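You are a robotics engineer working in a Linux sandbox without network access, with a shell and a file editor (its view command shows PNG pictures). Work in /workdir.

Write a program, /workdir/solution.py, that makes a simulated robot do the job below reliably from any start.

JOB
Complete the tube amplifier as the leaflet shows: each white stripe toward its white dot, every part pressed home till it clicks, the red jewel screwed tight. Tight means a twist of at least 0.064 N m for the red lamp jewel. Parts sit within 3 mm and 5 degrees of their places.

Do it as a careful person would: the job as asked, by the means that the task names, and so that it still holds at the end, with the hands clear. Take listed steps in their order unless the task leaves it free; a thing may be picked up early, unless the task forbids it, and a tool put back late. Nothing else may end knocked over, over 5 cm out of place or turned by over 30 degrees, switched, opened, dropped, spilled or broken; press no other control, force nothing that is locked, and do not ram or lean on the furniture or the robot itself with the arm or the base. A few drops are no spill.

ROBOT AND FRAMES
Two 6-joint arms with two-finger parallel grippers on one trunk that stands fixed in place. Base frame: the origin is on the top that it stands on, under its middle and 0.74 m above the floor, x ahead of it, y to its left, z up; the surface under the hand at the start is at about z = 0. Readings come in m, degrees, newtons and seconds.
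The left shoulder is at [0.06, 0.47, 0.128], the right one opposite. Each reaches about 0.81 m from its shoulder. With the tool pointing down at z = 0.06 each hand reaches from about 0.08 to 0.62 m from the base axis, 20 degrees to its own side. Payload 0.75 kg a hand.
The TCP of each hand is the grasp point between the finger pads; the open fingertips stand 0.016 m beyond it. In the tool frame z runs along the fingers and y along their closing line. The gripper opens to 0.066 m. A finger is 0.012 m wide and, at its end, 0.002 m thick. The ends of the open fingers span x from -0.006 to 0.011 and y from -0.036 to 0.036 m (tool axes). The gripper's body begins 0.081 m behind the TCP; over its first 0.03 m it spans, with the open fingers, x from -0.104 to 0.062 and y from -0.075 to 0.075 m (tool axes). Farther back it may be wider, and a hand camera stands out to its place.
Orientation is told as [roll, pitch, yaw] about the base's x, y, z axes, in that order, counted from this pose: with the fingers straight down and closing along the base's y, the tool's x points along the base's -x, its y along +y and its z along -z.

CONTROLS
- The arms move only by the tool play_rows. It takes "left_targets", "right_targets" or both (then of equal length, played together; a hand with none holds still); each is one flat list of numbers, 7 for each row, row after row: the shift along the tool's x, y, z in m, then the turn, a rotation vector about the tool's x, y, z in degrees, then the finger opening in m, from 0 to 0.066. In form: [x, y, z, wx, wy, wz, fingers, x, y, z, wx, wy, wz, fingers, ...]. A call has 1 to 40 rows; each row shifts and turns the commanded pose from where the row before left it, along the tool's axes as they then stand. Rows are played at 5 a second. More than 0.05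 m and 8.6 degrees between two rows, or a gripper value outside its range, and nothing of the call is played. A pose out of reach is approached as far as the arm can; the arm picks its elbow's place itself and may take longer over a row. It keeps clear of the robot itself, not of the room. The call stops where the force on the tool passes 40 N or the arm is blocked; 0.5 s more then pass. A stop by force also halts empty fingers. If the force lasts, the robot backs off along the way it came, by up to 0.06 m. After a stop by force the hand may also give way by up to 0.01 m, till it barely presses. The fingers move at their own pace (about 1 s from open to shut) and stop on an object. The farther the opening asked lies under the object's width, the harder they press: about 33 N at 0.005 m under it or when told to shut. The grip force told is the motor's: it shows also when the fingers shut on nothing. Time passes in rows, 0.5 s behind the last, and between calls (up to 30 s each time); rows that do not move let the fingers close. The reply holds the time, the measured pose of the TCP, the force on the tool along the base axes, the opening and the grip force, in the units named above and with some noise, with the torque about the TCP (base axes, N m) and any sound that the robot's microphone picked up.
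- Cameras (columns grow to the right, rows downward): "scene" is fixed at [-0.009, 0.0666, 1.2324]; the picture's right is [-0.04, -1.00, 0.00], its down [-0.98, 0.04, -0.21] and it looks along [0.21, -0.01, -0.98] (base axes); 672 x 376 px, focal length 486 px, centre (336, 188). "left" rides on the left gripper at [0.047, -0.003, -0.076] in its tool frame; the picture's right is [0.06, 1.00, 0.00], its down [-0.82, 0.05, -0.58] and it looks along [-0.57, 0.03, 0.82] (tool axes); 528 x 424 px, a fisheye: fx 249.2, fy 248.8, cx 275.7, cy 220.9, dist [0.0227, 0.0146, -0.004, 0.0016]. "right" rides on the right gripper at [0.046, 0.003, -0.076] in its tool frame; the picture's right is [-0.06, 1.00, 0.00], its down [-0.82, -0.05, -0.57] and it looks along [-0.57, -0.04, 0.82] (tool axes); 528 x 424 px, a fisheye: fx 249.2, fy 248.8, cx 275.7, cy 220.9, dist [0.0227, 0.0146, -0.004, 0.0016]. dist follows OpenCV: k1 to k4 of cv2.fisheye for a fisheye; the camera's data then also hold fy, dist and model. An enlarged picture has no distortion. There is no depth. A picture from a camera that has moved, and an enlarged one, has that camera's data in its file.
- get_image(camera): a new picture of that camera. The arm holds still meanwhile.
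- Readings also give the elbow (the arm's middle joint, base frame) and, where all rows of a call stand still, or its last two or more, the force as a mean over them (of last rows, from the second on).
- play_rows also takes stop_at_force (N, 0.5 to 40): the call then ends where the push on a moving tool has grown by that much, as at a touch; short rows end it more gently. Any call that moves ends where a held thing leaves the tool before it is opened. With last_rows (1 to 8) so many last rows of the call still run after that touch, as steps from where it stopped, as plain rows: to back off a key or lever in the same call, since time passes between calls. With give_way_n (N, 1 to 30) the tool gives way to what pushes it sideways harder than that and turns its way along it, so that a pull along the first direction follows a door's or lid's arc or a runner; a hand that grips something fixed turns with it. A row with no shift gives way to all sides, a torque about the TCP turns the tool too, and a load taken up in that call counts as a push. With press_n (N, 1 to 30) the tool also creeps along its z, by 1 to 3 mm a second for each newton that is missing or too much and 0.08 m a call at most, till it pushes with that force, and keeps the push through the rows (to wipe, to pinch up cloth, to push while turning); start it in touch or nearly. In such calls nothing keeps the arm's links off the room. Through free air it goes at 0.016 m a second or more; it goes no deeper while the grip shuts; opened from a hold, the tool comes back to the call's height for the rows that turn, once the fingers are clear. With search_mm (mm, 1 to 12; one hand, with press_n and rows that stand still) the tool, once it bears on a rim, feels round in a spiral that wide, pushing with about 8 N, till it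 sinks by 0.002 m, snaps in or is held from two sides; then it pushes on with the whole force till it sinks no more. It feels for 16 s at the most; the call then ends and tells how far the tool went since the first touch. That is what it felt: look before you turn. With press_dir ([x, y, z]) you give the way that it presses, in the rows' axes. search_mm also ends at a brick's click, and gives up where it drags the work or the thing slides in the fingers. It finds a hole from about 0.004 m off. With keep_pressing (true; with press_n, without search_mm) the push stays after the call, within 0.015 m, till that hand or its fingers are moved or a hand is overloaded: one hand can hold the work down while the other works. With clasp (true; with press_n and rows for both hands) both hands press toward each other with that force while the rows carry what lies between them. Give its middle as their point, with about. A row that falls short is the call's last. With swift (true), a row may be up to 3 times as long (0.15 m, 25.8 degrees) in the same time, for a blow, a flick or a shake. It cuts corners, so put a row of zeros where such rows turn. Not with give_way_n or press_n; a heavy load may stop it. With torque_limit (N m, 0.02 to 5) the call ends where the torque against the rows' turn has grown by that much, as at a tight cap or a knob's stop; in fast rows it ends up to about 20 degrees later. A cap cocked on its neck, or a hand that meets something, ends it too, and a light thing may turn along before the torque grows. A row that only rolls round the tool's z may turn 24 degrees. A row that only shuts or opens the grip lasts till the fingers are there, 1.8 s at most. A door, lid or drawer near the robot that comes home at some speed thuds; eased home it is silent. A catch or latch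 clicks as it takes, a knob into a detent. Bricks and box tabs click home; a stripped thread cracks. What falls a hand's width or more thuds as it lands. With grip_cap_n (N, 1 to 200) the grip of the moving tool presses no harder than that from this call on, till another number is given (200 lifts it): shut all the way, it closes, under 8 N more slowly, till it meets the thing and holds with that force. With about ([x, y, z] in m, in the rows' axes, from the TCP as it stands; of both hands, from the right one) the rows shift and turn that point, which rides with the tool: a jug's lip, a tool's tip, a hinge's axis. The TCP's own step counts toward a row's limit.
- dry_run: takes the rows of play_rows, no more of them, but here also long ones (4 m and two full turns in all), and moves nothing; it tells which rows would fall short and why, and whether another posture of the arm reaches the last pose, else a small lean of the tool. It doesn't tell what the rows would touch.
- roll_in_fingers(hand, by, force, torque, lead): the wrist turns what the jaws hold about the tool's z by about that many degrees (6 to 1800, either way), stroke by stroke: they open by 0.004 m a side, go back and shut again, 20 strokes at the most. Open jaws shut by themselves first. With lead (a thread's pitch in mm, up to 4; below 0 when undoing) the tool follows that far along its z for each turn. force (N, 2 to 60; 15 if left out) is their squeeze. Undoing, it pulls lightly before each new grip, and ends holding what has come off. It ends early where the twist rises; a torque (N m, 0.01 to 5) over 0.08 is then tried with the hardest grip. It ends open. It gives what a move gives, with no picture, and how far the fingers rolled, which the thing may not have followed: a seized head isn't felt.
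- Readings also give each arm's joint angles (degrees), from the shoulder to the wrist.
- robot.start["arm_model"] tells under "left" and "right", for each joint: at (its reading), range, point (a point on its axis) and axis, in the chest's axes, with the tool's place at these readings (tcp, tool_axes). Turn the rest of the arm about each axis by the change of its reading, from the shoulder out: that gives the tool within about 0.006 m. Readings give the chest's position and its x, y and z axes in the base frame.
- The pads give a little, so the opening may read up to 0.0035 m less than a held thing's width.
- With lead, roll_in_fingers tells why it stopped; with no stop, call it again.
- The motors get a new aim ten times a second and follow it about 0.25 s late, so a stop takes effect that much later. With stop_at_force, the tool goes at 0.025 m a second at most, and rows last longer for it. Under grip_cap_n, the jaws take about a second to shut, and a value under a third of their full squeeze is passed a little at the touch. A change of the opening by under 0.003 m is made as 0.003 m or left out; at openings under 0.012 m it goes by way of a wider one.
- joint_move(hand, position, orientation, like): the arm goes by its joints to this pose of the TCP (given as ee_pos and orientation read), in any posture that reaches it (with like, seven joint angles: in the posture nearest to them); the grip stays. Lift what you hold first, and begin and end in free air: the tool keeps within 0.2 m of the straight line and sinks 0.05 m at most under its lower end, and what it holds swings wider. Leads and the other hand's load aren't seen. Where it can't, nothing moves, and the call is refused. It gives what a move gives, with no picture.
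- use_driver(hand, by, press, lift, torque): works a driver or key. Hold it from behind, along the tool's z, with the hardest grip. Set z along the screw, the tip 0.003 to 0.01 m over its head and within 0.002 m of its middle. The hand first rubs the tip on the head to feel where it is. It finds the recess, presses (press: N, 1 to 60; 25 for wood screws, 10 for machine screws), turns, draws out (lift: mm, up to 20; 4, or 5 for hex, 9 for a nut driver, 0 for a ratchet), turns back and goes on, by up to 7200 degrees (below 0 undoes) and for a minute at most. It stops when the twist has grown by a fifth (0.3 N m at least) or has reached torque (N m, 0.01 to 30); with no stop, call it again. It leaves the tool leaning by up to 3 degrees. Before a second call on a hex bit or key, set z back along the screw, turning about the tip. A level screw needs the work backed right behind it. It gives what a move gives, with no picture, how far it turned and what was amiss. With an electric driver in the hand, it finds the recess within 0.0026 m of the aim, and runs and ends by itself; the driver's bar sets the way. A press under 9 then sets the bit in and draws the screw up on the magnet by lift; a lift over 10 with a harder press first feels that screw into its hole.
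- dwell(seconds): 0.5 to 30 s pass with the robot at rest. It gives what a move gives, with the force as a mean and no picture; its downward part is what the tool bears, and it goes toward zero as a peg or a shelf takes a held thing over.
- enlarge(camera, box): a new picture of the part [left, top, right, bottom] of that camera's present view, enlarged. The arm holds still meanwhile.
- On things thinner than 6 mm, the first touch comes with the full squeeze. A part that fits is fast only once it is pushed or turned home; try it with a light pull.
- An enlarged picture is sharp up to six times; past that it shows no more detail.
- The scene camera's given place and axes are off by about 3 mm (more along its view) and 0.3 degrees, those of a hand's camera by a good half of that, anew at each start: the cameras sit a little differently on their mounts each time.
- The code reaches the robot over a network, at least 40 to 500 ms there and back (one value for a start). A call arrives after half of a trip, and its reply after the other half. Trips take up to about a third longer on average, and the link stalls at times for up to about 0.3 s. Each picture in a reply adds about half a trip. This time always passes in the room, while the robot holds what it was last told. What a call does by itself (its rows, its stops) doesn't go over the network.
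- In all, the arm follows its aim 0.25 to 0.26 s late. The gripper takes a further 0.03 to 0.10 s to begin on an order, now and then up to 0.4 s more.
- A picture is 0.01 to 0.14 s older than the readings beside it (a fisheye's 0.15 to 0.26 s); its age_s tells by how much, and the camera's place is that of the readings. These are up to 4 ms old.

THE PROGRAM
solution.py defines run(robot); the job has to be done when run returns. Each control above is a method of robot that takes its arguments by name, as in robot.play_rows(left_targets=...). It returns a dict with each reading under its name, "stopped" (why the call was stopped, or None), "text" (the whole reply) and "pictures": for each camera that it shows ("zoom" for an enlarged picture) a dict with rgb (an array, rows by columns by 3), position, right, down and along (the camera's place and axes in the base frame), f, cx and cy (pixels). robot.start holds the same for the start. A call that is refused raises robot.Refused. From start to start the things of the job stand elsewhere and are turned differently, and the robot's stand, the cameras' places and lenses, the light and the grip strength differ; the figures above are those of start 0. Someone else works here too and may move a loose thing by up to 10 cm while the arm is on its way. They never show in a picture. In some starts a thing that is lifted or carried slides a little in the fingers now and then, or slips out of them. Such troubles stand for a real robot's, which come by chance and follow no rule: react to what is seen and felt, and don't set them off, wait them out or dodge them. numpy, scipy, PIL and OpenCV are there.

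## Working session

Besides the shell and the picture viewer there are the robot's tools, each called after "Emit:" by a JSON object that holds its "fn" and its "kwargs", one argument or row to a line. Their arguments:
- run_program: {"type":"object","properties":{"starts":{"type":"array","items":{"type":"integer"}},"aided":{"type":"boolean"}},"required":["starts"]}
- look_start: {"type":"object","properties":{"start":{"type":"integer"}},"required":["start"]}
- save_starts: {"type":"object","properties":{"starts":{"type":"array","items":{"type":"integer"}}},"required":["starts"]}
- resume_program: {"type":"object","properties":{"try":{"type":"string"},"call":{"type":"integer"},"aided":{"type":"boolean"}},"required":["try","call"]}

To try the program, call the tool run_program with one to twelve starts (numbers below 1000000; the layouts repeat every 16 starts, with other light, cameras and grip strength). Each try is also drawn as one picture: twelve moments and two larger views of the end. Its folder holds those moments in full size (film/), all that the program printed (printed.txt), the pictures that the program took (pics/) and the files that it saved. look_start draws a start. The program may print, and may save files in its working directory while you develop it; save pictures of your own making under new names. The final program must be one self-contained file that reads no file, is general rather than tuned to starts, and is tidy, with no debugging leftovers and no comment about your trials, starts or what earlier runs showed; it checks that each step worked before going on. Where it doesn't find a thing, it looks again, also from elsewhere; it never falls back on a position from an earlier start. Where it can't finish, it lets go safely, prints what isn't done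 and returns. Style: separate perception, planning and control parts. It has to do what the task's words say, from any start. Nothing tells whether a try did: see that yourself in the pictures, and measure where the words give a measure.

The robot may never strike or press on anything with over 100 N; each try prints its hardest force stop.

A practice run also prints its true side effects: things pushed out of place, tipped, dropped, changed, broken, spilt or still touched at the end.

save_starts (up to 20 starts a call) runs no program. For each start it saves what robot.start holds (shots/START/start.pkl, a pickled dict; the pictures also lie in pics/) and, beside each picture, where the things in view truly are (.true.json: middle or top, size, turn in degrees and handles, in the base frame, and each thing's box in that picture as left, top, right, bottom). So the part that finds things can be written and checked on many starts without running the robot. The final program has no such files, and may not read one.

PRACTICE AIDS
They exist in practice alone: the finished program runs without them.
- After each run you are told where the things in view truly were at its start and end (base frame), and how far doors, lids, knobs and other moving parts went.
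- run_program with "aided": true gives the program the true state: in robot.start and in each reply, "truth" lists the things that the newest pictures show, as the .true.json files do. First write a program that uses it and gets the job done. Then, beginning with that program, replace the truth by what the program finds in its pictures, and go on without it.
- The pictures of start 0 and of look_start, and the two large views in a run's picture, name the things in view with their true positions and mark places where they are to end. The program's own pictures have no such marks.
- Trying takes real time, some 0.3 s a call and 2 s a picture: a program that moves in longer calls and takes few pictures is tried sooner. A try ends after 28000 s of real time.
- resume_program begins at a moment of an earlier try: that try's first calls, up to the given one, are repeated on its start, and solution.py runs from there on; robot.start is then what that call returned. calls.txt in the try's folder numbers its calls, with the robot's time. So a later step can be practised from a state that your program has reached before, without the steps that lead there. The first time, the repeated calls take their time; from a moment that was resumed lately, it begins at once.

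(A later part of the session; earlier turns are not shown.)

```bash
cd /workdir; cat src/s9_steps.py
```

```text
# ======================================================================================
# Control: the steps of the assembly
# ======================================================================================

ATTEMPTS, PECKS, GOOD_SEATING, POOR_SEATING = 14, 7, 3.0, 5.0
HARDEST_PUSH, STROKES, STALLS, SCREWING_GRIP, FULL_GRIP = 36, 36, 4, 20, 200


class Assembler:
    """Takes the parts home one by one, and checks each step."""

    def __init__(self, cell, observer):
        self.cell, self.observer, self.scene, self.planner = cell, observer, cell.scene, cell.planner
        self.heard, self.done, self.lost_at, self.surveys = cell.heard, set(), None, 0

    def left_to_do(self):
        return [seat for seat in SEATS if seat not in self.done]

    def holder(self):
        return next((arm for arm in self.cell.arms if arm.held), None)

    def clicked(self):
        """Whether more has snapped in than popped out in this attempt."""
        return self.heard["snap"] > self.heard["pop"]

    def came_loose(self):
        return self.heard["pop"] > 0 and not self.clicked()

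    def assemble(self):
        """Fill the seats in their order, starting over where a step fails."""
        attempts = Counter()
        while self.left_to_do():
            seat = self.left_to_do()[0]
            attempts[seat] += 1
            if attempts[seat] > ATTEMPTS:
                raise Failed(f"{seat.name}: given up after {ATTEMPTS} attempts")
            self.heard.clear()
            try:
                self.prepare(seat, attempts[seat])
                if not self.heard["pop"]:
                    self.fill(seat)
            except (Failed, self.cell.robot.Refused) as error:
                print(f"{seat.name}: {error}")
                if isinstance(error, Lost):
                    self.lost_at = error.place
            if seat.kind is SHIELD and self.came_loose():
                self.free_tube_under(seat)

    def prepare(self, seat, attempt):
        """Look for what was lost, and clear the hands and the seat of what does not belong there. When
        attempts keep failing, look for the chassis anew, or give up the grasp."""
        if self.lost_at is not None:
            area, self.lost_at = area_round(self.lost_at, 0.14), None
            self.observer.survey(area)
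        if attempt % 3 == 0:
            self.observer.follow_chassis(next(arm for arm in self.cell.arms if not arm.held))
        needed = None if seat in self.scene.seated else seat.kind
        holder = self.holder()
        if holder and (holder.held.kind is not needed or self.scene.in_the_way(seat) or attempt % 5 == 0):
            self.put_down(holder)
        for part in self.scene.in_the_way(seat):
            arm = self.take(next(each for each in self.left_to_do() + SEATS if each.kind is part.kind), [part])
            if part.kind is not needed or self.scene.in_the_way(seat):
                self.put_down(arm)

    def fill(self, seat):
        if seat not in self.scene.seated:
            self.insert(self.regrasp_for(self.holder() or self.take(seat), seat), seat)
        if seat.kind is JEWEL:
            self.screw_tight(seat)
        elif not self.clicked():
            self.press_on_top(seat)
        self.done.add(seat)

    def unseat(self, seat):
        """Count the seat's part as a loose one again."""
        self.scene.loose.append(replace(self.scene.seated.pop(seat), score=1.0, lift=seat.entry + HOVER))
        self.done.discard(seat)

    def free_tube_under(self, seat):
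        """A shield has pried its tube loose. So it must come off, and the tube must be pressed home again."""
        self.done -= {tube for tube in SEATS if tube.kind is SMALL_TUBE and pose_gap(tube.pose, seat.pose)[0] < 0.01}
        if seat in self.scene.seated:
            self.unseat(seat)

    def clear_hands(self):
        """Set down what is still held, and take both arms away from the work."""
        for arm in self.cell.arms:
            for _ in range(3):
                with suppress(Failed, self.cell.robot.Refused):
                    if arm.held:
                        self.put_down(arm)
                    self.cell.park(arm)

    # ---- picking up

    def choose(self, seat, parts):
        """The one of the parts that is best to take for the seat, and the move to take it."""
        for tight in (False, True):
            moves = [(self.planner.pick(arm, part, seat, tight), part) for part in parts for arm in self.cell.arms]
            rated = [(move.cost + 3 * part.count_in(self.scene.letdowns) - 10 * min(part.score, SURE_SCORE), move, part)
                     for move, part in moves if move]
            if rated:
                return min(rated, key=lambda item: item[0])[1:]
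        self.surveys += 1
        self.observer.survey(swing=(12, -12, 6, -6)[self.surveys % 4])
        raise Failed(f"no {seat.kind.name} was seen where a hand can take it")

    def take(self, seat, parts=None):
        """Pick up a loose part for the seat and return the arm that holds it."""
        move, part = self.choose(seat, parts or [part for part in self.scene.loose if part.kind is seat.kind])
        try:
            move = self.approach(move, part, seat)
            self.close_on(move.arm, part, move.pose)
        except Failed:
            self.scene.letdowns.append(copy(part))
            self.planner.failed_moves.append(move)
            raise
        self.scene.loose.remove(part)
        self.lift(move.arm, part.lift)
        if part.lift < APPROACH:
            move.arm.glide(backed_off(move.pose, APPROACH))
        return move.arm

    def approach(self, move, part, seat):
        """Go to a loose part and look at it from close by. Returns the move as it then should be."""
        arm = move.arm
        for _ in range(2):
            self.cell.make_way(arm, move.pose, backed_off(move.pose, APPROACH))
            arm.set_fingers(move.opening)
            self.cell.travel(arm, backed_off(move.pose, APPROACH))
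            if not self.observer.confirm(arm, part):
                raise Lost(f"the {part.kind.name} is not where it was seen", part.middle)
            move = self.planner.pick(arm, part, seat) or self.planner.pick(arm, part, seat, tight=True) or move
            shift, turn = pose_gap(backed_off(move.pose, APPROACH), arm.pose())
            if shift < 0.02 and turn < rad(16):
                break
        else:
            self.cell.travel(arm, backed_off(move.pose, APPROACH))
        arm.set_fingers(move.opening)
        return move

    @staticmethod
    def close_on(arm, part, pose):
        """Slide the open fingers round a part and shut them."""
        arm.glide(backed_off(pose, 0.035))
        arm.settle(backed_off(pose, 0.035), 1.5 * MM, 2)
        arm.glide(backed_off(pose, 0.003), 0.008, free=False)
        if arm.miss(backed_off(pose, 0.003)) < 6 * MM:
            arm.glide(pose, free=False)
            arm.settle(pose, 3 * MM)
        opening = arm.opening
        if arm.miss(pose) < 4 * MM:
            arm.set_fingers(0.0)
            if arm.grips(part.kind):
                arm.hold(part)
                arm.grip = centred_in_fingers(part.kind, arm.grip)
                return
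        arm.set_fingers(opening)
        arm.glide(backed_off(pose, APPROACH))
        raise Lost(f"the fingers did not get round the {part.kind.name}", part.middle)

    def lift(self, arm, height):
        """Raise the held part straight up. What sticks is pulled harder and harder, and at last let go."""
        start = arm.pose()
        arm.glide(shifted(start, 0.009 * UP), free=False)
        for _ in range(14):
            if arm.height_over(start) > 0.003:
                arm.glide(shifted(start, UP * max(height, 0.012)), 0.007, free=False)
                return
            if arm.push() < -HARDEST_PUSH or arm.lean(-3, arm.pose())["stopped"]:
                break
        arm.relax(open_for(arm.held.kind, 0.01))
        self.scene.loose.append(self.let_go(arm, arm.opening, APPROACH))
        raise Failed("the part does not come free")

    # ---- changing the grasp

    def regrasp_for(self, arm, seat):
        """Pass the part on or set it down till a hand holds it so that it can go home."""
        for _ in range(5):
            move = self.planner.seating(arm, seat)
            if move and move.cost < GOOD_SEATING:
                return arm
            moves = self.planner.handover(arm, seat)
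            if move and move.cost < (moves[0].cost if moves else POOR_SEATING):
                return arm
            if moves:
                arm = self.hand_over(*moves)
            else:
                self.put_down(arm)
                arm = self.take(seat)
        raise Failed(f"no way was found to hold the {seat.kind.name} for its seat")

    def hand_over(self, give, take):
        """Pass the held part to the other hand. Returns the arm that then holds it."""
        giver, taker = give.arm, take.arm
        grasp = inverse(give.pose @ giver.grip) @ take.pose
        self.cell.make_way(giver, give.pose)
        self.cell.travel(giver, give.pose)
        taker.set_fingers(take.opening)
        before = giver.carried().pose
        self.cell.travel(taker, backed_off(before @ grasp, APPROACH))
        seen = self.observer.measure_held(giver)
        if pointing(seen) @ pointing(before) < 0.9:
            return giver
        unrolled = frame(axes_from(pointing(seen), axes(before)[:, 0]), place(seen))
        try:
            self.close_on(taker, replace(giver.held, pose=seen), unrolled @ grasp)
        except Lost as error:
            raise Failed(error) from error
        self.let_go(giver, open_for(giver.held.kind), APPROACH)
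        self.observer.measure_held(taker)
        return taker

    def put_down(self, arm):
        move = self.planner.put_down(arm)
        if move is None:
            raise Failed(f"there is no free place for the {arm.held.kind.name}")
        self.cell.make_way(arm, move.pose)
        self.cell.travel(arm, shifted(move.pose, 0.03 * UP))
        arm.glide(shifted(move.pose, -0.001 * UP), 0.006, free=False)
        self.scene.loose.append(replace(arm.carried(), lift=Part.lift))
        self.let_go(arm, move.opening, APPROACH)

    @staticmethod
    def let_go(arm, opening, distance):
        part, arm.held = arm.carried(), None
        arm.set_fingers(opening)
        arm.glide(backed_off(arm.pose(), distance), 0.008, free=False)
        return part

    # ---- seating

    def watch(self, arm, part):
        """Bring the other hand's camera to where it sees the part at this arm's fingers."""
        spotter = self.cell.other(arm)
        view = self.planner.watch(spotter, part)
        if view is None:
            raise Failed("the other hand cannot get a view of the seat")
        spotter.set_fingers(WIDE_OPEN)
        self.cell.travel(spotter, view.pose)

    def line_up(self, arm, seat):
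        """Hold the part over its seat, upright and with the stripe toward the dot. Tells whether the
        grasp allows that."""
        part, watched = arm.held, False
        for _ in range(8):
            move = self.planner.seating(arm, seat)
            if move is None:
                return False
            arm.carried().roll_to(arm.pose() @ inverse(move.pose) @ seat.pose)
            arm.hold(part)
            hover = shifted(move.pose, UP * (seat.entry + HOVER))
            if arm.miss(hover) > 0.01:
                if not watched:
                    self.cell.make_way(arm, hover)
                self.cell.travel(arm, hover)
            arm.settle(hover, 1.5 * MM, 2)
            if not watched or self.cell.parked(self.cell.other(arm)):
                self.watch(arm, arm.carried())
                watched = True
            before = arm.grip
            self.observer.measure_held(arm)
            shift, turn = pose_gap(before, arm.grip)
            if (part.stripe_seen or part.kind.stripe is None) and shift < 4 * MM and turn < rad(12):
                return True
        raise Failed(f"the stripe of the {part.kind.name} was not found")

    def insert(self, arm, seat):
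        """Take the held part home and let go of it. If it does not go in, it is drawn out again."""
        if not self.line_up(arm, seat):
            arm = self.regrasp_for(arm, seat)
            if not self.line_up(arm, seat):
                raise Failed(f"the {seat.kind.name} cannot go home in this grasp")
        home, opening = seat.pose @ inverse(arm.grip), open_for(seat.kind, 0.01)
        try:
            self.feel_in(arm, seat, home)
            self.press(arm, seat.push, home)
            if self.came_loose() or not (self.clicked() or seat.kind.stands):
                raise Failed(f"the {seat.kind.name} did not click home")
        except Failed:
            if arm.held:
                arm.relax(0.0)
                self.lift(arm, seat.entry + HOVER - arm.height_over(home))
            raise
        fall = max(arm.height_over(home) - 0.004, 0.0)
        part = self.scene.seated[seat] = replace(arm.carried(), pose=shifted(arm.carried().pose, -fall * UP))
        if seat.push:
            arm.relax(0.0 if seat.kind.short else opening)
        self.let_go(arm, opening, 0.045 + fall)
        self.check(arm, seat)
        if self.came_loose():
            raise Failed(f"the {part.kind.name} came loose again")

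    def feel_in(self, arm, seat, home):
        """Lower the part gently till it rests deep in its seat. Where it is caught higher up, it is
        raised and tried again a little to the side."""
        for peck in range(PECKS):
            aim = shifted(home, seat.play * np.sqrt(max(peck - 1, 0) / (PECKS - 2)) * level_directions(2.4 * peck))
            arm.poise(shifted(aim, UP * (seat.entry + 0.004)), 8)
            arm.sink(aim)
            if arm.height_over(aim) < seat.deep or self.heard["pop"]:
                return
        raise Failed(f"the {seat.kind.name} did not go into its seat")

    def press(self, arm, limit, home):
        """Bear down harder and harder till something is heard, the push is at its limit or the grip slips."""
        last = arm.pose()
        for _ in range(14):
            if self.heard or arm.push() > limit - 1 or arm.height_over(home) < -0.004:
                break
            since, last = last, arm.pose()
            if arm.lean(np.clip(0.8 * (limit - arm.push()), 2, 4), since)["stopped"]:
                break

    def press_on_top(self, seat):
        """Press a part that stands in its seat home with the fingertips."""
        move = self.planner.top_press(seat)
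        if move is None:
            raise Failed(f"there is no room to press the {seat.kind.name}")
        arm, proud = move.arm, place(self.scene.seated[seat].pose)[2] - place(seat.pose)[2]
        self.cell.make_way(arm, move.pose)
        arm.set_fingers(move.opening)
        self.cell.travel(arm, shifted(move.pose, (proud + 0.02) * UP))
        arm.poise(shifted(move.pose, (proud + 0.006) * UP), 3)
        arm.sink(move.pose)
        if arm.height_over(move.pose) < proud + 0.003:
            self.press(arm, HARDEST_PUSH, move.pose)
        arm.glide(shifted(move.pose, 0.03 * UP), free=False)
        if not self.heard["snap"]:
            self.unseat(seat)
        if not self.clicked():
            raise Failed(f"the {seat.kind.name} did not click home")

    def check(self, arm, seat):
        """See that the part that was just let go stands in its seat, with its stripe toward the dot."""
        part, leeway = self.scene.seated[seat], 3 * MM if self.clicked() else min(seat.deep, 9 * MM)
        for _ in range(2):
            score = self.observer.measure_at_rest(part, arm)
            if not part.stripe_seen:
                part.roll_to(seat.pose)
            shift, turn = pose_gap(part.pose, seat.pose)
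            if score > 0.25 and shift < leeway and turn < rad(6 if seat.kind is JEWEL else 4.5):
                return
        self.unseat(seat)
        raise Failed(f"the {part.kind.name} does not sit right")

    # ---- screwing

    def screw_tight(self, seat):
        """Turn the jewel stroke by stroke till it is down and stands up to the twist several times running."""
        plan = self.planner.stroke(seat)
        if plan is None:
            raise Failed("there is no room to turn the jewel")
        (arm, poses), opening = plan, open_for(seat.kind, 0.01)
        self.cell.make_way(arm, *poses)
        arm.set_fingers(opening)
        self.cell.travel(arm, backed_off(poses[0], 0.03))
        arm.limit_grip(SCREWING_GRIP)
        try:
            stalls = 0
            for _ in range(STROKES):
                stalls = stalls + 1 if self.stroke(arm, seat, poses, opening) else 0
                if stalls == STALLS:
                    break
        finally:
            arm.set_fingers(opening)
            arm.limit_grip(FULL_GRIP)
            arm.glide(backed_off(arm.pose(), 0.045), 0.008, free=False)
        jewel = self.scene.seated[seat]
        jewel.pose = seat.pose
        self.watch(arm, jewel)
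        self.observer.measure_at_rest(jewel, arm)
        if stalls < STALLS or place(jewel.pose)[2] > place(seat.pose)[2] + 1.5 * MM:
            raise Failed("the jewel is not tight yet")

    @staticmethod
    def stroke(arm, seat, poses, opening):
        """Grip, turn and let go. Tells whether the twist stopped the turn."""
        if arm.adrift:
            arm.anchor()
        arm.glide(poses[0], 0.008, free=False)
        arm.settle(poses[0], 1.5 * MM, 2)
        arm.set_fingers(0.0)
        if not arm.grips(seat.kind):
            raise Failed(f"the fingers did not get round the {seat.kind.name}")
        reply = arm.follow(arm.kin.joints_for(poses[1:]), free=False, torque_limit=2 * JEWEL_TWIST)
        arm.set_fingers(opening)
        return "torque" in (reply["stopped"] or "")


def run(robot):
    cell = Cell(robot)
    observer = Observer(cell)
    assembler = Assembler(cell, observer)
    try:
        for arm in cell.arms:
            observer.calibrate(arm)
        observer.first_survey()
        assembler.assemble()
    except (Failed, robot.Refused) as error:
        print(error)
    assembler.clear_hands()
    missing = [seat.name for seat in assembler.left_to_do()]
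    print("Not done: " + ", ".join(missing) if missing else "The amplifier is complete.")
```

```bash
cd /workdir; cat src/s5b_search.py src/s5c_obstacles.py
```

```text
# ======================================================================================
# Perception: finding the loose parts
# ======================================================================================

CELL, LAYER, SHEET_HEIGHT = 2 * MM, 4 * MM, 0.02
TABLE_AREA = np.array([[-0.345, -0.68], [0.3, 0.68]])
LEVELS = [(0.0, TABLE_AREA), (BOARD_TOP, BOARD_AREA + [[-0.02], [0.02]]), (DECK, DECK_AREA)]
FOUND_SCORE, SURE_SCORE, CLEAR_STRIPE = 0.33, 0.52, 0.3


@dataclass(eq=False)
class Part:
    """A part with its pose. It comes free when raised by `lift`. Its x axis points to the stripe or,
    till that is seen, to the likeliest side for it; `unseen` rates each side."""
    kind: Kind
    pose: np.ndarray
    score: float = 1.0
    lift: float = 0.02
    stripe_seen: bool = False
    unseen: np.ndarray = field(default_factory=lambda: np.ones(len(ROLLS)))

    @property
    def middle(self):
        return transform(self.pose, self.kind.middle)

    @property
    def roll_known(self):
        """Whether the stripe was seen, or so much else that little room is left for it."""
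        return bool(self.stripe_seen or np.mean(self.unseen > 0.4 * self.unseen.max()) < 0.3)

    def axis(self):
        return transform(self.pose, np.linspace(0.1, 0.9, 9)[:, None] * UP * self.kind.height)

    def solids(self):
        return [solid.moved(self.pose) for solid in self.kind.solids]

    def roll_to(self, pose):
        """Roll the part's frame about its axis till its x points as near as can be like the pose's."""
        x, y, _ = axes(pose)[:, 0] @ axes(self.pose)
        self.pose = self.pose @ frame(rot_z(np.arctan2(y, x)))
        self.unseen = np.roll(self.unseen, -round(np.arctan2(y, x) / ROLLS[1]))

    def note_stripe(self, views):
        """Look for the stripe in the views, and note which sides they show."""
        if self.kind.stripe is None or not views:
            return
        rolls, clarities, seens = map(np.array, zip(*(find_stripe(self.kind, self.pose, view) for view in views)))
        clear, seen = clarities > CLEAR_STRIPE, seens.max(0)
        self.unseen = self.unseen * (1 - 0.8 * np.clip(2 * seen - 0.6, 0, 1))
        self.stripe_seen = clear.any() or (self.stripe_seen and seen[0] < 0.6)
        if clear.any():
            squareness = seens[np.arange(len(views)), np.round(rolls / ROLLS[1]).astype(int) % len(ROLLS)]
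            self.roll_to(self.pose @ frame(rot_z(rolls[np.argmax(clear * clarities * squareness)])))
        elif not self.stripe_seen:
            likeliest = np.argmax(ndimage.gaussian_filter1d(self.unseen, len(ROLLS) / 16, mode="wrap"))
            self.roll_to(self.pose @ frame(rot_z(ROLLS[likeliest])))

    def count_in(self, parts):
        """How many of the parts are of this one's kind and at its place."""
        return sum(other.kind is self.kind and length(other.middle - self.middle) < 0.012 for other in parts)

    def can_rest(self):
        """Whether the part could be at rest so: not sunk into the table, and not on a round head."""
        lowest = min(solid.low[2] for solid in self.solids())
        on_head = pointing(self.pose)[2] < -0.8 and self.kind not in (CAPACITOR, SHIELD, KNOB)
        return lowest > ground_height(self.middle) - BOARD_TOP - 2 * MM and not on_head

    def runs_into(self, solids):
        """Whether much of the part's axis lies in the solids."""
        axis = self.axis()
        return bool(solids) and np.mean(np.min([solid.distance(axis) for solid in solids], 0) < 2 * MM) > 0.4


def cell_places(low, shape, height):
    return grid(np.arange(shape[0]), np.arange(shape[1]), [0]).reshape(*shape, 3) * CELL + [*low, height]


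def edges_laid_flat(view):
    """A view's edges on a level sheet: the eye, the sheet's first corner and the sheet."""
    corners = view.on_level(grid((0, view.size[0]), (0, view.size[1])), SHEET_HEIGHT)[:, :2]
    corners = np.clip(corners, view.eye[:2] - 1.3 * view.eye[2], view.eye[:2] + 1.3 * view.eye[2])
    places = cell_places(corners.min(0), (np.ptp(corners, axis=0) / CELL).astype(int) + 2, SHEET_HEIGHT)
    pixels = view.project(places)
    pixel_size = length(view.on_level(view.size / 2, SHEET_HEIGHT) - view.eye) / view.focal[0]
    soft = cv2.GaussianBlur(view.edges.astype(np.float32) - 128, (0, 0), 1.1 * MM / pixel_size)
    edge = sample(soft, pixels) @ [1, 1j] / 127
    along = np.sqrt(edge)
    (xu, xv), (yu, yv) = (np.moveaxis(np.gradient(pixels, axis=k), -1, 0) for k in (0, 1))
    flat = (yv * along.real - yu * along.imag) + 1j * (xu * along.imag - xv * along.real)
    flat = flat ** 2 * np.abs(edge) / (np.abs(flat) ** 2 + 1e-12)
    raised = places.reshape(-1, 3) + UP * within(DECK_AREA, places).reshape(-1, 1) * DECK
    shown = ~hidden(view.blinds, raised, view.eye).reshape(places.shape[:2]) & view.shows(pixels)
    weight = shown * unit(view.eye - places)[..., 2] ** 4
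    return view.eye, corners.min(0), np.dstack([flat.real * weight, flat.imag * weight, weight]).astype(np.float32)


class EdgeMap:
    """The edges of several views on level layers over a ground; where the views agree, they add up."""

    BORDER = 32

    def __init__(self, sheets, ground, area):
        self.sheets, self.ground, self.low = sheets, ground, area[0]
        self.shape = tuple(np.ceil((area[1] - area[0]) / CELL).astype(int))
        self.layer = lru_cache(12)(self._layer)

    def _layer(self, index):
        height, low = self.ground + index * LAYER, self.low - self.BORDER * CELL
        total = np.zeros((*np.add(self.shape, 2 * self.BORDER), 3), np.float32)
        for eye, corner, sheet in self.sheets:
            scale = (eye[2] - height) / (eye[2] - SHEET_HEIGHT)
            first = (eye[:2] + (corner - eye[:2]) * scale - low) / CELL
            a = np.clip(first, 0, total.shape[:2]).astype(int)
            b = np.clip(first + np.multiply(sheet.shape[:2], scale), 0, total.shape[:2]).astype(int)
            if np.all(b > a):
                move = np.array([[scale, 0, first[1] - a[1]], [0, scale, first[0] - a[0]]])
                total[a[0]:b[0], a[1]:b[1]] += cv2.warpAffine(sheet, move, tuple((b - a)[::-1].tolist()))
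        return [total[..., k] / (total[..., 2] + 0.3) for k in (0, 1)]

    def match(self, kind, pose):
        """How well the part's edges fit at every cell, for a pose given over the origin."""
        points, directions = part_edges(kind, pose, np.array([0.01, 0.0, 1.0]), 4 * MM)
        twice = 2 * np.arctan2(directions[:, 1], directions[:, 0])
        cells = np.round(points / [CELL, CELL, LAYER]).astype(int) + [self.BORDER, self.BORDER, 0]
        total = np.zeros(self.shape, np.float32)
        for k in np.argsort(cells[:, 2]):
            i, j, index = cells[k]
            for image, share in zip(self.layer(index), (np.cos(twice[k]), np.sin(twice[k]))):
                cv2.scaleAdd(image[i:i + self.shape[0], j:j + self.shape[1]], share / len(points), total, total)
        return total

    def guesses(self, kind, poses):
        """The poses at which the part fits better than anywhere nearby, as (fit, pose)."""
        best, which = np.full(self.shape, -1, np.float32), np.zeros(self.shape, int)
        for index, pose in enumerate(poses):
            fit = self.match(kind, pose)
            which[fit > best] = index
            best = np.maximum(best, fit)
        peaks = np.argwhere((best == cv2.dilate(best, np.ones((7, 7)))) & (best > 0.05))
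        return [(best[i, j], shifted(poses[which[i, j]], [*(self.low + np.array([i, j]) * CELL), self.ground]))
                for i, j in peaks]


def resting_poses(kind):
    """The ways a part can rest over the origin: lying, and standing on either end."""
    headings = np.linspace(0, 2 * np.pi, 16 if kind.short else 40, endpoint=False)
    lying = axes_from(level_directions(headings), UP)
    return [frame(lying, UP * kind.radius - lying @ kind.middle), [np.eye(4), end_for_end(kind, np.eye(4))]]


def come_to_rest(part, views):
    """The part's pose at the very height of the flat ground, if it seems to stand or lie on that."""
    kind, axis = part.kind, pointing(part.pose)
    grounds = ground_height(np.concatenate([solid.corners for solid in part.solids()]))
    standing = abs(axis[2]) > 0.98 and kind.stands
    if np.ptp(grounds) > 0 or not (standing or abs(axis[2]) < 0.12):
        return part.pose
    rotation = axes_from(axis * ([0, 0, 1] if standing else [1, 1, 0]), axes(part.pose)[:, 0])
    height = grounds[0] + (kind.height / 2 if standing else kind.radius - 0.3 * MM)
    if abs(height - part.middle[2]) > 4 * MM:
        return part.pose
    resting = frame(rotation, [*part.middle[:2], height] - rotation @ kind.middle)
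    return fit_part(kind, resting, views, 3 * MM, np.diag([0.003, 0.003, 0.1, 0.004, 0.004, 0.00005]) ** 2)


def views_of(point, views, count=4):
    """The views that show a point best."""
    usable = [v for v in views if v.shows(v.project(point), 25) and not hidden(v.blinds, point[None], v.eye)[0]]
    return sorted(usable, key=lambda view: length(view.eye - point) / view.focal[0])[:count]


def rough_guesses(views, kinds, area):
    """For each kind, lists of likely poses (lying, standing) within the area, the best first."""
    sheets = [edges_laid_flat(view) for view in views]
    guesses = {kind: [[], []] for kind in kinds}
    for ground, extent in LEVELS:
        window = np.stack([np.maximum(extent[0], area[0]), np.minimum(extent[1], area[1])])
        if np.all(window[1] - window[0] > CELL):
            edges = EdgeMap(sheets, ground, window)
            for posture in (0, 1):
                for kind in kinds:
                    if kind.short or not (posture and ground == DECK):
                        guesses[kind][posture] += edges.guesses(kind, resting_poses(kind)[posture])
            edges.layer.cache_clear()
    return {kind: [[pose for _, pose in sorted(group, key=lambda guess: -guess[0])] for group in groups]
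            for kind, groups in guesses.items()}


def best_parts(parts, wanted, least_score, doubted):
    """The best-scored parts that do not run into each other, up to wanted[kind] of each kind."""
    chosen = []
    for part in sorted(parts, key=lambda part: -part.score * 0.6 ** part.count_in(doubted)):
        if (part.score > least_score and sum(other.kind is part.kind for other in chosen) < wanted[part.kind]
                and not any(part.runs_into(other.solids()) or other.runs_into(part.solids()) for other in chosen)):
            chosen.append(part)
    return chosen


def find_parts(views, wanted, known, area=TABLE_AREA, doubted=()):
    """Up to wanted[kind] parts of each kind that lie in the area and outside the known solids. What
    matches a doubted sighting comes last."""
    guesses, fitted = rough_guesses(views, wanted, area), []
    for kind in sorted(wanted, key=lambda kind: -kind.height):
        taken = known + [solid for part in best_parts(fitted, wanted, SURE_SCORE, doubted) for solid in part.solids()]
        for group, patience in zip(guesses[kind], (12, 16) if kind.short else (36 if kind is SMALL_TUBE else 16, 8)):
            for pose in group[:200]:
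                guess, ends = Part(kind, pose), [pose, end_for_end(kind, pose)]
                seen_in = [] if guess.runs_into(taken) else views_of(guess.middle, views)
                if seen_in and max(tint_score(kind, end, seen_in, rough=True) for end in ends) > 0.33:
                    score, pose = best_fit(kind, ends, seen_in, 5 * MM)
                    part = Part(kind, pose, score * (1 if len(seen_in) > 1 else 0.8))
                    if part.can_rest() and not part.runs_into(known):
                        fitted.append(part)
                    patience -= 1
                if not patience:
                    break
    return best_parts(fitted, wanted, FOUND_SCORE, doubted)


# ======================================================================================
# Perception: whatever else stands on the table
# ======================================================================================

def stereo_points(first, second):
    """Surface points from two wide views that were taken side by side."""
    baseline = second.eye - first.eye
    across = unit(baseline)
    ahead = first.rays(first.size * [0.5, 0.3])
    down = unit(np.cross(ahead, across))
    camera, focal = np.stack([across, down, np.cross(across, down)], 1), 220.0
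    flat = np.stack(np.meshgrid(np.arange(-300, 230), np.arange(-110, 130), [focal]), -1)[:, :, 0] / focal
    rays = flat @ camera.T
    pixels = [view.project(view.eye + rays) for view in (first, second)]
    images = [sample(view.rgb, at) for view, at in zip((first, second), pixels)]
    matcher = cv2.StereoSGBM_create(minDisparity=0, numDisparities=80, blockSize=5, P1=400, P2=2400,
                                    uniquenessRatio=15, speckleWindowSize=150, speckleRange=1, disp12MaxDiff=1)
    disparity = matcher.compute(*images) / 16
    texture = cv2.blur(np.abs(cv2.Sobel(cv2.blur(images[0][..., 1], (3, 3)), cv2.CV_32F, 1, 0)), (7, 7))
    usable = (disparity > 1) & (texture > 7) & first.shows(pixels[0]) & second.shows(pixels[1])
    spans = rays[usable] * (focal * length(baseline) / disparity[usable])[:, None]
    return first.eye + spans[length(spans) < 0.5]


VOXEL, ROOM_CORNER, ROOM_SHAPE = 0.01, np.array([-0.36, -0.75, 0.0]), (80, 150, 24)


def filled_voxels(first, second):
    """Which voxels of the room hold a surface, as one pair of views tells."""
    cells = np.floor((stereo_points(first, second) - ROOM_CORNER) / VOXEL).astype(int)
    counts = np.zeros(ROOM_SHAPE, np.int32)
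    np.add.at(counts, tuple(cells[np.all((cells >= 0) & (cells < ROOM_SHAPE), 1)].T), 1)
    return counts >= 4


def body_round(points):
    """A convex body for a thing that stands on the table. A flat one is a leaning panel like the
    leaflet, which reaches higher than the cameras saw."""
    flat = points
    for tolerance in (0.03, 0.015, 0.015):
        middle = flat.mean(0)
        normal = np.linalg.svd(flat - middle, full_matrices=False)[2][2]
        flat = points[np.abs((points - middle) @ normal) < tolerance]
    if len(flat) < 0.85 * len(points) or abs(normal[2]) > 0.7:
        return Solid.around(np.r_[points, points * [1, 1, 0]])
    across = unit(np.cross(normal, UP))
    lean, sides = np.cross(across, normal), (flat - middle) @ across
    corners = np.array([middle + across * side + lean * (height - middle[2]) / lean[2] + normal * thickness
                        for side in (sides.min() - VOXEL / 2, sides.max() + VOXEL / 2)
                        for height in (0.0, 0.33) for thickness in (-0.003, 0.003)])
    return Solid(np.r_[corners, corners * [1, 1, 0]])


def find_obstacles(votes, known):
    """Bodies round the large things that the voxels' votes show, apart from the known solids. What
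    stands behind the board is kept apart from what stands beside it."""
    centres = (grid(*map(np.arange, ROOM_SHAPE)) + 0.5) * VOXEL + ROOM_CORNER
    backed = (votes > 0) & (ndimage.maximum_filter(votes, 3) > 1)
    other = backed.ravel() & (centres[:, 2] > 0.05) & ~within(BOARD_AREA + [[-0.02, 0], [0.02, 0]], centres)
    other[other] = np.min([solid.distance(centres[other]) for solid in known], 0) > 0.015
    behind, clusters = centres[:, 0] > BOARD_AREA[1, 0] + 0.02, []
    for side in (behind, ~behind):
        labels, count = ndimage.label((other & side).reshape(ROOM_SHAPE), np.ones((3, 3, 3)))
        clusters += [centres[labels.ravel() == label] for label in range(1, count + 1)]
    return [body_round(points) for points in clusters if np.sum(points[:, 2] > 0.06) > 40]
```

```bash
cd /workdir; cat src/s6_plan.py
```

```text
# ======================================================================================
# Planning
# ======================================================================================

TABLE = Solid.box((-0.6, 0.6), (-1.0, 1.0), (-0.2, 0.0))
# Furniture may stand beside the table and behind it.
BEYOND_TABLE = [Solid.box(xs, ys, (0.0, 1.0)) for xs, ys in
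                (((-0.2, 0.6), (0.705, 1.0)), ((-0.2, 0.6), (-1.0, -0.705)), ((0.4, 0.6), (-1.0, 1.0)))]
# Parts may lie anywhere without having been seen, so the hands travel above this slab.
CLUTTER = Solid.box((-0.6, 0.6), (-1.0, 1.0), (-0.2, 0.035))
TRAVEL_GAP, HEADROOM, APPROACH, HOVER = 0.02, 0.5, 0.06, 0.012
JOINT_LEVERS = rad(np.array([0.45, 0.45, 0.35, 0.15, 0.2, 0.08]))
LOOK_TURN = rot_y(rad(10))
REGRASP_COST, TURNS, FROM_ABOVE = 1.5, 36, rad(52)
HANDOVER_ZONE = np.array([[-0.24, -0.16, 0.08], [-0.1, 0.16, 0.2]])


@dataclass
class Scene:
    """What is known to stand where. `letdowns` are sightings of parts that could not be picked up."""
    fixed: list
    obstacles: list = field(default_factory=list)
    loose: list = field(default_factory=list)
    seated: dict = field(default_factory=dict)
    letdowns: list = field(default_factory=list)

    def parts(self):
        return self.loose + list(self.seated.values())

    def on_deck(self):
        return CHASSIS + [solid for part in self.seated.values() for solid in part.solids()]

    def in_the_way(self, seat):
        """The loose parts that stand in or beside a seat."""
        column = Solid.turned_on_lathe([(0, seat.kind.radius), (0.15, seat.kind.radius)]).moved(seat.pose)
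        return [part for part in self.loose if column.distance(part.axis()).min() < part.kind.radius + 0.008]

    def solids(self, without=None, tight=False):
        """The obstacles' bodies err on the large side; `tight` takes that margin off."""
        parts = [part for part in self.parts() if part is not without]
        return (self.fixed + [solid.shrunk(0.009 * tight) for solid in self.obstacles]
                + [solid for part in parts for solid in part.solids()])


@dataclass
class Move:
    """A planned tool pose for an arm, with the fingers' opening on the way there."""
    arm: object
    pose: np.ndarray
    opening: float
    cost: float


def cheapest(costs, surcharge, chunk=60):
    """The index and the total of the lowest cost, where surcharge(indices) is dear to work out."""
    order, best, best_cost = np.argsort(costs), None, np.inf
    order = order[np.isfinite(costs[order])]
    for first in range(0, len(order), chunk):
        batch = order[first:first + chunk]
        if costs[batch[0]] >= best_cost - 0.1 - 0.01 * first / chunk:
            break
        totals = costs[batch] + surcharge(batch)
        if totals.min() < best_cost:
            best, best_cost = batch[np.argmin(totals)], totals.min()
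    return best, best_cost


def crowding(gaps, least, ample):
    """The cost of coming near to things: nothing from an ample gap on, endless under the least."""
    return np.where(gaps < least, np.inf, 3 * np.clip((ample - gaps) / (ample - least), 0, None) ** 2)


def strain(kin, poses):
    """The cost of nearness to the arm's limits, for each row of poses that are gone through."""
    return crowding(kin.room(kin.joints_for(poses)).min(-1), 0.0, 12.0) / 3


def grasps(heights, tilts, depths):
    """Tool poses in a part's frame. The pads meet its axis at a height, a depth beyond the TCP; the
    tool is tilted from the part's top and turned round it. Returns the poses, heights, tilts, depths."""
    height, tilt, depth, turn = grid(heights, tilts, depths, np.arange(TURNS) * 2 * np.pi / TURNS).T
    rotation = rot_z(turn) @ rot_y(tilt) @ TOOL_DOWN
    pads = turned(rotation, PAD + UP * depth[:, None])
    return frame(rotation, UP * height[:, None] - pads), height, tilt, depth


def grasp_tilt(grip):
    """The angle between the tool and the direction in which the held part goes in."""
    return np.arccos(np.clip(-grip[..., 2, 2], -1, 1))


def open_for(kind, spare=0.014):
    return round(float(kind.width + spare), 3)


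def random_turns(rng, count):
    return Rotation.from_quat(rng.normal(size=(count, 4))).as_matrix()


class Planner:
    """Chooses grasps, places and paths. It moves nothing."""

    def __init__(self, scene, arms):
        self.scene, self.arms, self.rng = scene, arms, np.random.default_rng(0)
        self.failed_moves = []

    def other(self, arm):
        return self.arms[1 - self.arms.index(arm)]

    def between_arms(self):
        return np.mean([arm.kin.true_shoulder for arm in self.arms], 0) * Y_AXIS

    def surroundings(self, arm, without=None):
        return self.scene.solids(without) + self.other(arm).solids()

    @staticmethod
    def gaps(arm, poses, balls, solids):
        """For each row of poses: how near the arm comes to the solids."""
        joints = arm.kin.joints_for(poses)
        return arm_gaps(arm.kin, joints.reshape(-1, 6), balls, solids).reshape(joints.shape[:-1]).min(-1)

    @staticmethod
    def joint_travel(arm, poses):
        return length((arm.kin.joints_for(poses) - arm.joints()) * JOINT_LEVERS)

    def bad_memories(self, arm, poses):
        """The cost of being like a move that has failed."""
        gaps = [pose_gap(poses, move.pose) for move in self.failed_moves if move.arm is arm]
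        return sum(3 * np.exp(-(shift / 0.03) ** 2 - (turn / rad(30)) ** 2) for shift, turn in gaps)

    def can_stand(self, arm, pose):
        return (arm.kin.room(arm.kin.joints_for(pose)) > 0
                and self.gaps(arm, pose[None, None], arm.balls(), self.surroundings(arm))[0] > 0.01)

    # ---- paths

    def path(self, arm, goal):
        """Joint angles that lead to the goal with room to spare, or None."""
        start, balls = arm.joints(), arm.balls()
        solids = self.surroundings(arm) + [CLUTTER]
        ends = np.stack([start, goal])
        end_gaps = np.stack([arm_gaps(arm.kin, ends, balls, solids[:-1]), arm_gaps(arm.kin, ends, balls, solids[-1:])])

        def clear(joints):
            from_ends = length((joints[:, None] - ends) * JOINT_LEVERS)
            needed = np.minimum(end_gaps[:, None] - 0.002 + 0.12 * from_ends, TRAVEL_GAP).min(-1)
            return ((arm_gaps(arm.kin, joints, balls, solids[:-1]) > needed[0])
                    & (arm_gaps(arm.kin, joints, balls, solids[-1:]) > needed[1]))

        def passable(a, b):
            return clear(np.linspace(a, b, int(length((b - a) * JOINT_LEVERS) / 0.015) + 3)[1:-1]).all()

        if passable(start, goal):
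            return [goal]
        for spread in (12, 30, 6, 50, 20):
            nodes = self.stepping_stones(arm.kin, start, goal, spread)
            route = shortest_route(np.r_[ends, nodes[clear(nodes)][:70]], passable)
            if route:
                return route
        return None

    def stepping_stones(self, kin, start, goal, spread):
        """Joint angles that a path might pass: lifted or drawn back from the ends, and scattered over the table."""
        poses = kin.true_pose(np.linspace(start, goal, 5))
        lifted = [shifted(poses, UP * rise) for rise in (0.03, 0.07, 0.12, 0.18)]
        lifted += [backed_off(poses[::4], distance) for distance in (0.04, 0.1)]
        scattered = self.rng.normal(start + (goal - start) * self.rng.uniform(-0.1, 1.1, (150, 1)), spread)
        nodes = np.r_[kin.joints_for(np.concatenate(lifted)), [PARKED], scattered]
        places = place(kin.true_pose(nodes))
        return nodes[(kin.room(nodes) > 0) & within(TABLE_AREA, places) & (places[:, 2] < HEADROOM)]

    # ---- looking

    def watch(self, arm, part, count=12000):
        """A move from which the arm's camera sees a part at the other hand from the white dots' side."""
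        holder = self.other(arm)
        points = transform(part.pose, np.linspace(0, part.kind.height, 5)[:, None] * UP)
        low, high = [-rad(85), rad(5), 0.17, -np.pi], [rad(85), rad(55), 0.36, np.pi]
        azimuth, rise, distance, roll = self.rng.uniform(low, high, (count, 4)).T
        directions = np.cos(rise)[:, None] * level_directions(np.pi + azimuth) + np.sin(rise)[:, None] * UP
        eyes = part.middle + directions * distance[:, None]
        rotation = axes_from(-directions, UP) @ rot_z(roll) @ LOOK_TURN
        poses = frame(rotation, eyes - rotation @ place(arm.kin.mount))
        costs = ((azimuth / rad(45)) ** 2 + ((rise - rad(22)) / rad(22)) ** 2 + 10 * (distance - 0.17)
                 + 3 * (angle_between(directions, holder.eye() - part.middle) < rad(35))
                 + 0.6 * self.joint_travel(arm, poses) + strain(arm.kin, poses[:, None]) / 2)
        sweep = Solid.turned_on_lathe([(-0.24, 0.13), (-0.07, 0.13)]).moved(holder.pose())
        solids, balls = self.surroundings(arm) + [sweep, CLUTTER], hand_balls(WIDE_OPEN)
        blinds = [solid for solid in self.scene.solids(part) if solid.distance(points).min() > 0]
        blinds += holder.solids(loaded=False)[2:]

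        def surcharge(batch):
            extra = crowding(self.gaps(arm, poses[batch, None], balls, solids), 0.012, 0.025)
            for k in np.flatnonzero(np.isfinite(extra)):
                extra[k] += 5 * np.mean(hidden(solids_between(blinds, points, eyes[batch[k]]), points, eyes[batch[k]]))
            return extra

        best, cost = cheapest(costs, surcharge, chunk=30)
        return None if best is None else Move(arm, poses[best], WIDE_OPEN, cost)

    # ---- seating

    def seating_costs(self, arm, seat, poses):
        """The cost of seating a part for each of the tool's poses with the part at home."""
        stages = np.stack([poses, shifted(poses, UP * (seat.entry + HOVER)), backed_off(poses, 0.045)], 1)
        tilt = np.arccos(np.clip(-pointing(poses)[:, 2], -1, 1))
        costs = strain(arm.kin, stages) + (tilt / rad(6 if seat.kind is JEWEL else 16)) ** 2
        usable = np.isfinite(costs) & (tilt < rad(48))
        costs[~usable] = np.inf
        if usable.any():
            gaps = self.gaps(arm, stages[usable], hand_balls(open_for(seat.kind, 0.01)), self.scene.solids())
            costs[usable] += crowding(gaps, 0.0005, 0.008) / (3 if seat.kind.short else 1)
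        return costs

    def seating(self, arm, seat):
        """The move that takes the held part home, or None if this grasp will not do. While the stripe
        has not been found, the side that was seen least is turned to the other hand's camera."""
        part = arm.held
        rolls = ROLLS[:1] if part.stripe_seen else ROLLS[::5]
        poses = seat.pose @ inverse(arm.grip @ frame(rot_z(rolls)))
        costs = self.seating_costs(arm, seat, poses)
        travel = self.joint_travel(arm, poses) + 0.3 * pose_gap(poses, arm.pose())[1]
        if part.kind.stripe is not None and not part.stripe_seen:
            x, y, _ = transform(inverse(seat.pose), self.other(arm).eye())
            aside = round(np.arctan2(y, x) / ROLLS[1]) if np.hypot(x, y) < 0.37 else 0
            unseen = np.roll(ndimage.uniform_filter1d(part.unseen, len(ROLLS) // 5, mode="wrap"), -aside)[::5]
            travel += 6 * (1 - unseen / unseen.max())
            costs[(unseen < 0.4 * unseen.max()) & (rolls > 0)] = np.inf
        best = np.argmin(costs + travel)
        return Move(arm, poses[best], arm.opening, costs[best]) if np.isfinite(costs[best]) else None

    @lru_cache(4)
    def grasp_options(self, seat, roll_known):
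        """For each arm: grasps of the part and what it costs to get it home from each."""
        kind = seat.kind
        (low, high), depths = kind.holds, np.array([9.5] if kind.short else [3, 7, 10, 12.5]) * MM
        final, _, final_tilt, _ = grasps([high], rad(np.arange(-40, 41, 8)), depths[:1])
        final_costs = {}
        for arm in self.arms:
            costs = self.seating_costs(arm, seat, seat.pose @ final).reshape(-1, TURNS)
            costs = np.minimum(ndimage.maximum_filter1d(costs, 3, mode="wrap"), costs + 1.5)
            if kind.stripe is None:
                costs[:] = costs.min(1, keepdims=True)
            elif not roll_known:
                costs[:] = np.minimum(costs, costs.min(1, keepdims=True) + 3 * REGRASP_COST).mean(1, keepdims=True)
            final_costs[arm] = costs.ravel()
        options = {}
        for arm in self.arms:
            own, others = final_costs[arm].min(), final_costs[self.other(arm)].min()
            if kind.short:
                tilts = rad(np.r_[45, 50, 75:181:15])
                poses, _, tilt, _ = grasps([high], np.r_[tilts, -tilts], depths)
                set_down = min(own, others) + REGRASP_COST + (tilt / rad(30)) ** 2
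                handed_on = (min(others, own + REGRASP_COST) + REGRASP_COST + 1
                             + ((np.abs(tilt) - rad(140)) / rad(70)) ** 2)
                least = rad(130 if kind is JEWEL else 70)
                costs = np.where(np.abs(tilt) < FROM_ABOVE, set_down, np.where(np.abs(tilt) > least, handed_on, np.inf))
            else:
                tilts = rad(np.arange(45, 136, 15))
                poses, height, tilt, depth = grasps(np.linspace(low, high, 5), np.r_[tilts, -tilts], depths)
                share = (height - low) / (high - low)
                from_low = (others + REGRASP_COST + 3 * np.abs(share - 0.25) + 0.4 * (tilt < 0)
                            + ((np.abs(tilt) - rad(100)) / rad(50)) ** 2)
                from_high = own + 2 * REGRASP_COST + 2 * (1 - share) + ((np.abs(tilt) - rad(80)) / rad(60)) ** 2
                costs = np.minimum(np.where(share < 0.6, from_low, np.inf), np.where(share > 0.6, from_high, np.inf))
                costs += ((depth - depths[0]) / 0.008) ** 2
            stood_up = min(own, others) + REGRASP_COST + (final_tilt / rad(30)) ** 2 if kind.stands else np.inf
            options[arm] = np.r_[final, poses], np.r_[np.minimum(final_costs[arm], stood_up), costs]
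        return options

    def top_press(self, seat):
        """The move that sets a hand's fingertips on the top of a part in its seat, or None."""
        poses = seat.pose @ grasps([seat.kind.height], rad([-16, -8, 0, 8, 16]), [FINGER_TIP])[0]
        moves = []
        for arm in self.arms:
            costs = self.seating_costs(arm, seat, poses) + self.joint_travel(arm, poses)
            moves.append(Move(arm, poses[np.argmin(costs)], round(0.6 * seat.kind.width, 3), costs.min()))
        return min((move for move in moves if np.isfinite(move.cost)), key=lambda move: move.cost, default=None)

    def stroke(self, seat):
        """An arm and the tool poses with which it turns a seated part clockwise, as far as there is room."""
        tilts = rad(np.arange(-24, 25, 4))
        poses = seat.pose @ grasps(seat.kind.holds[:1] + 2.5 * MM, tilts, [10 * MM])[0]
        solids, balls = self.scene.solids(self.scene.seated[seat]), hand_balls(open_for(seat.kind, 0.01))
        options = []
        for arm in self.arms:
            gaps = self.gaps(arm, poses[:, None], balls, solids)
            costs = strain(arm.kin, poses[:, None]) + crowding(gaps, 0.001, 0.008)
            costs = costs.reshape(-1, TURNS) + (tilts[:, None] / rad(20)) ** 2 + 3 * pose_gap(arm.pose(), seat.pose)[0]
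            for count in (9, 7, 5):
                worst = ndimage.maximum_filter1d(costs, count, mode="wrap") + 9 / count
                row, middle = np.unravel_index(np.argmin(worst), worst.shape)
                turns = (middle + count // 2 - np.arange(count)) % TURNS
                options.append((worst[row, middle], arm, poses[row * TURNS + turns]))
        cost, arm, poses = min(options, key=lambda option: option[0])
        return (arm, poses) if np.isfinite(cost) else None

    # ---- picking up and putting down

    def pick(self, arm, part, seat, tight=False):
        """The best move to take a loose part for a seat, or None. In a tight place the fingers may
        brush things, and any grasp will do, as the part can be set down elsewhere."""
        poses, costs = self.grasp_options(seat, part.roll_known)[arm]
        poses, costs = part.pose @ poses, np.minimum(costs, 5 * REGRASP_COST) if tight else costs
        steep = (pointing(poses)[:, 2] < -0.45) & np.isfinite(costs)
        poses, costs = poses[steep], costs[steep]
        stages = np.stack([shifted(poses, 0.02 * UP), *(backed_off(poses, k * APPROACH / 2) for k in range(3))], 1)
        costs = costs + strain(arm.kin, stages) + (np.arccos(-pointing(poses)[:, 2].clip(-1, 1)) / rad(45)) ** 2
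        shift, turn = pose_gap(stages[:, 3], arm.pose())
        costs += 0.5 * np.minimum(turn / rad(20) + shift / 0.03, 1) + self.bad_memories(arm, poses)
        solids, least, best_move = self.scene.solids(part, tight), -0.002 if tight else 0.0005, None
        for spare, penalty in ((0.016, 0.0), (0.007, 0.7)):
            opening = open_for(part.kind, spare)
            best, cost = cheapest(costs + penalty, lambda batch: crowding(
                self.gaps(arm, stages[batch, 1:], hand_balls(opening), solids), least, 0.005) / 2)
            if best is not None and (best_move is None or cost < best_move.cost):
                best_move = Move(arm, poses[best], opening, cost)
        return best_move

    def put_down(self, arm, count=6000):
        """A move that sets the held part on a free spot between the arms, or None. It is stood up if it
        can stand, and else laid down. Where the grasp does not allow that, it is let go at a slant."""
        kind, rng = arm.held.kind, self.rng
        spots = rng.uniform([-0.27, -0.42, 0], [0.08, 0.42, 0], (count, 3))
        spots[:, 2] = ground_height(spots)
        rim = spots[:, None] + circle((0, 0, 0), kind.height / 2 + 0.025, 8)[0]
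        flat = np.all(ground_height(rim) == spots[:, 2:], 1) & (spots[:, 2] < DECK)
        upright = kind.stands & (rng.random(count) < 0.8)
        slant = np.where(upright, kind.short * rng.uniform(0, rad(16), count), rad(50) * rng.uniform(-1, 1, count) ** 3)
        toward_tool = np.arctan2(-arm.grip[2, 1], -arm.grip[2, 0])
        rolls = -toward_tool + rng.normal(0, 0.25 / max(np.sin(grasp_tilt(arm.grip)), 0.1), count)
        turns = rot_y(-slant - ~upright * np.pi / 2) @ rot_z(rolls)
        lowest = (turns[:, 2] @ np.concatenate([solid.corners for solid in kind.solids]).T).min(1)
        rests = frame(turns, -turned(turns, kind.middle) * [1, 1, 0] - np.outer(lowest, UP))
        poses = frame(rot_z(rng.uniform(0, 2 * np.pi, count)), spots) @ rests @ inverse(arm.grip)
        stages = np.stack([poses, shifted(poses, 0.03 * UP), backed_off(poses, APPROACH)], 1)
        solids, opening = self.scene.solids(), open_for(kind)
        room = gap_to_solids(spots[:, None] + 0.01 * UP, kind.height / 2,
                             [solid for solid in solids if solid.high[2] > BOARD_TOP], enough=0.07)
        costs = (np.where(flat, 5 * ~upright + (slant / rad(12)) ** 2, np.inf) + strain(arm.kin, stages)
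                 + np.arccos(-pointing(poses)[:, 2].clip(-1, 1)) ** 2 + crowding(room, 0.015, 0.07)
                 + 8 * length(spots - self.between_arms() - [-0.2, 0, 0]))
        best, cost = cheapest(costs, lambda batch: crowding(
            self.gaps(arm, stages[batch], hand_balls(opening), solids), -0.001, 0.004) / 3)
        return None if best is None else Move(arm, poses[best], opening, cost)

    # ---- handing over

    def handover(self, giver, seat):
        """Moves for the giver and the taker that bring both hands to the held part, or None."""
        taker, kind = self.other(giver), giver.held.kind
        options = self.grasp_options(seat, giver.held.roll_known)[taker]
        opening, closed = open_for(kind), open_for(kind, 0)
        if kind.stands and grasp_tilt(giver.grip) < (FROM_ABOVE + rad(8) if kind.short else rad(30)):
            return None
        finite = np.flatnonzero(np.isfinite(options[1]) & (grasp_tilt(options[0]) < (FROM_ABOVE if kind.short else 4)))
        if not len(finite):
            return None
        finite = finite[np.argsort(options[1][finite] + self.rng.uniform(0, 0.2, len(finite)))][:900]
        meetings, balls = giver.grip @ options[0][finite], hand_balls(opening)
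        gaps = [gap_to_solids(transform(backed_off(relative, back), balls[:, :3]), balls[:, 3], hand_solids(closed))
                for relative in (meetings, inverse(meetings)) for back in (0, 0.025, 0.05)]
        costs = options[1][finite] + crowding(np.min(gaps, 0), 0.002, 0.012)
        chosen = np.argsort(costs)[:60:3]
        meetings, costs = meetings[chosen], costs[chosen]

        middle = self.between_arms()
        gives = frame(random_turns(self.rng, 3000), middle + self.rng.uniform(*HANDOVER_ZONE, (3000, 3)))
        gives = np.r_[gives, [giver.pose()]]
        give_stages = np.stack([gives, backed_off(gives, 0.05)], 1)
        travel = self.joint_travel(giver, gives)
        give_costs = (strain(giver.kin, give_stages) + 6 * place(gives)[:, 2] + 0.4 * travel + 0.3 * (travel > 0.01)
                      + 2 * length((place(gives) - middle - HANDOVER_ZONE.mean(0))[:, :2])
                      + crowding(-pointing(gives)[:, 2], -0.4, 0.5) / 2)
        usable = np.argsort(give_costs)[:500]
        give_stages, give_costs = give_stages[usable], give_costs[usable]
        takes = (give_stages[:, None, 0] @ meetings).reshape(-1, 4, 4)
        take_stages = np.stack([takes, backed_off(takes, APPROACH)], 1)
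        costs = ((give_costs[:, None] + costs).ravel() + strain(taker.kin, take_stages)
                 + crowding(-pointing(takes)[:, 2], -0.4, 0.5) / 2)
        solids = self.scene.solids() + [CLUTTER]

        def surcharge(batch):
            mine = give_stages[batch // len(meetings)]
            gaps = np.minimum(self.gaps(giver, mine, np.r_[balls, giver.cargo()], solids),
                              self.gaps(taker, take_stages[batch], balls, solids))
            return crowding(np.minimum(gaps, links_gap(giver.kin, mine[:, 0], taker.kin, takes[batch])), 0.012, 0.025)

        best, cost = cheapest(costs, surcharge)
        if best is None:
            return None
        return (Move(giver, give_stages[best // len(meetings), 0], giver.opening, cost),
                Move(taker, takes[best], opening, cost))


def links_gap(kin, poses, other_kin, other_poses):
    """How near each arm's forearm comes to the other arm's forearm and hand."""
    chains = [k.true_chain(k.joints_for(p)) for k, p in ((kin, poses), (other_kin, other_poses))]
    gaps, radii = [], np.r_[[FOREARM_RADIUS] * 7, 0.06, 0.09, 0.06, 0.03]
    for (elbow, wrist, _), (far_elbow, far_wrist, far_tool) in (chains, chains[::-1]):
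        along = np.stack([*np.linspace(far_elbow, far_wrist, 6), *np.linspace(far_wrist, place(far_tool), 5)], 1)
        gaps.append(gap_to_link(along, radii, elbow, wrist, FOREARM_RADIUS))
    return np.minimum(*gaps)


def solids_between(solids, points, eye):
    """Those of the solids that may stand between the eye and the points."""
    low, high = np.minimum(points.min(0), eye) - 0.005, np.maximum(points.max(0), eye) + 0.005
    return [solid for solid in solids if np.all(solid.low < high) and np.all(solid.high > low)]


def shortest_route(nodes, passable):
    """The shortest way from the first node to the second; its legs are tested only when needed."""
    distances = length((nodes[:, None] - nodes) * JOINT_LEVERS) + 0.05
    tested = set()
    for _ in range(150):
        before = dijkstra(distances, indices=0, return_predecessors=True)[1]
        if before[1] < 0:
            break
        route = [1]
        while route[0]:
            route.insert(0, before[route[0]])
        for a, b in zip(route, route[1:]):
            if (a, b) not in tested and not passable(nodes[a], nodes[b]):
                distances[a, b] = distances[b, a] = np.inf
                break
            tested.add((a, b))
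        else:
            return list(nodes[route[1:]])
    return None
```

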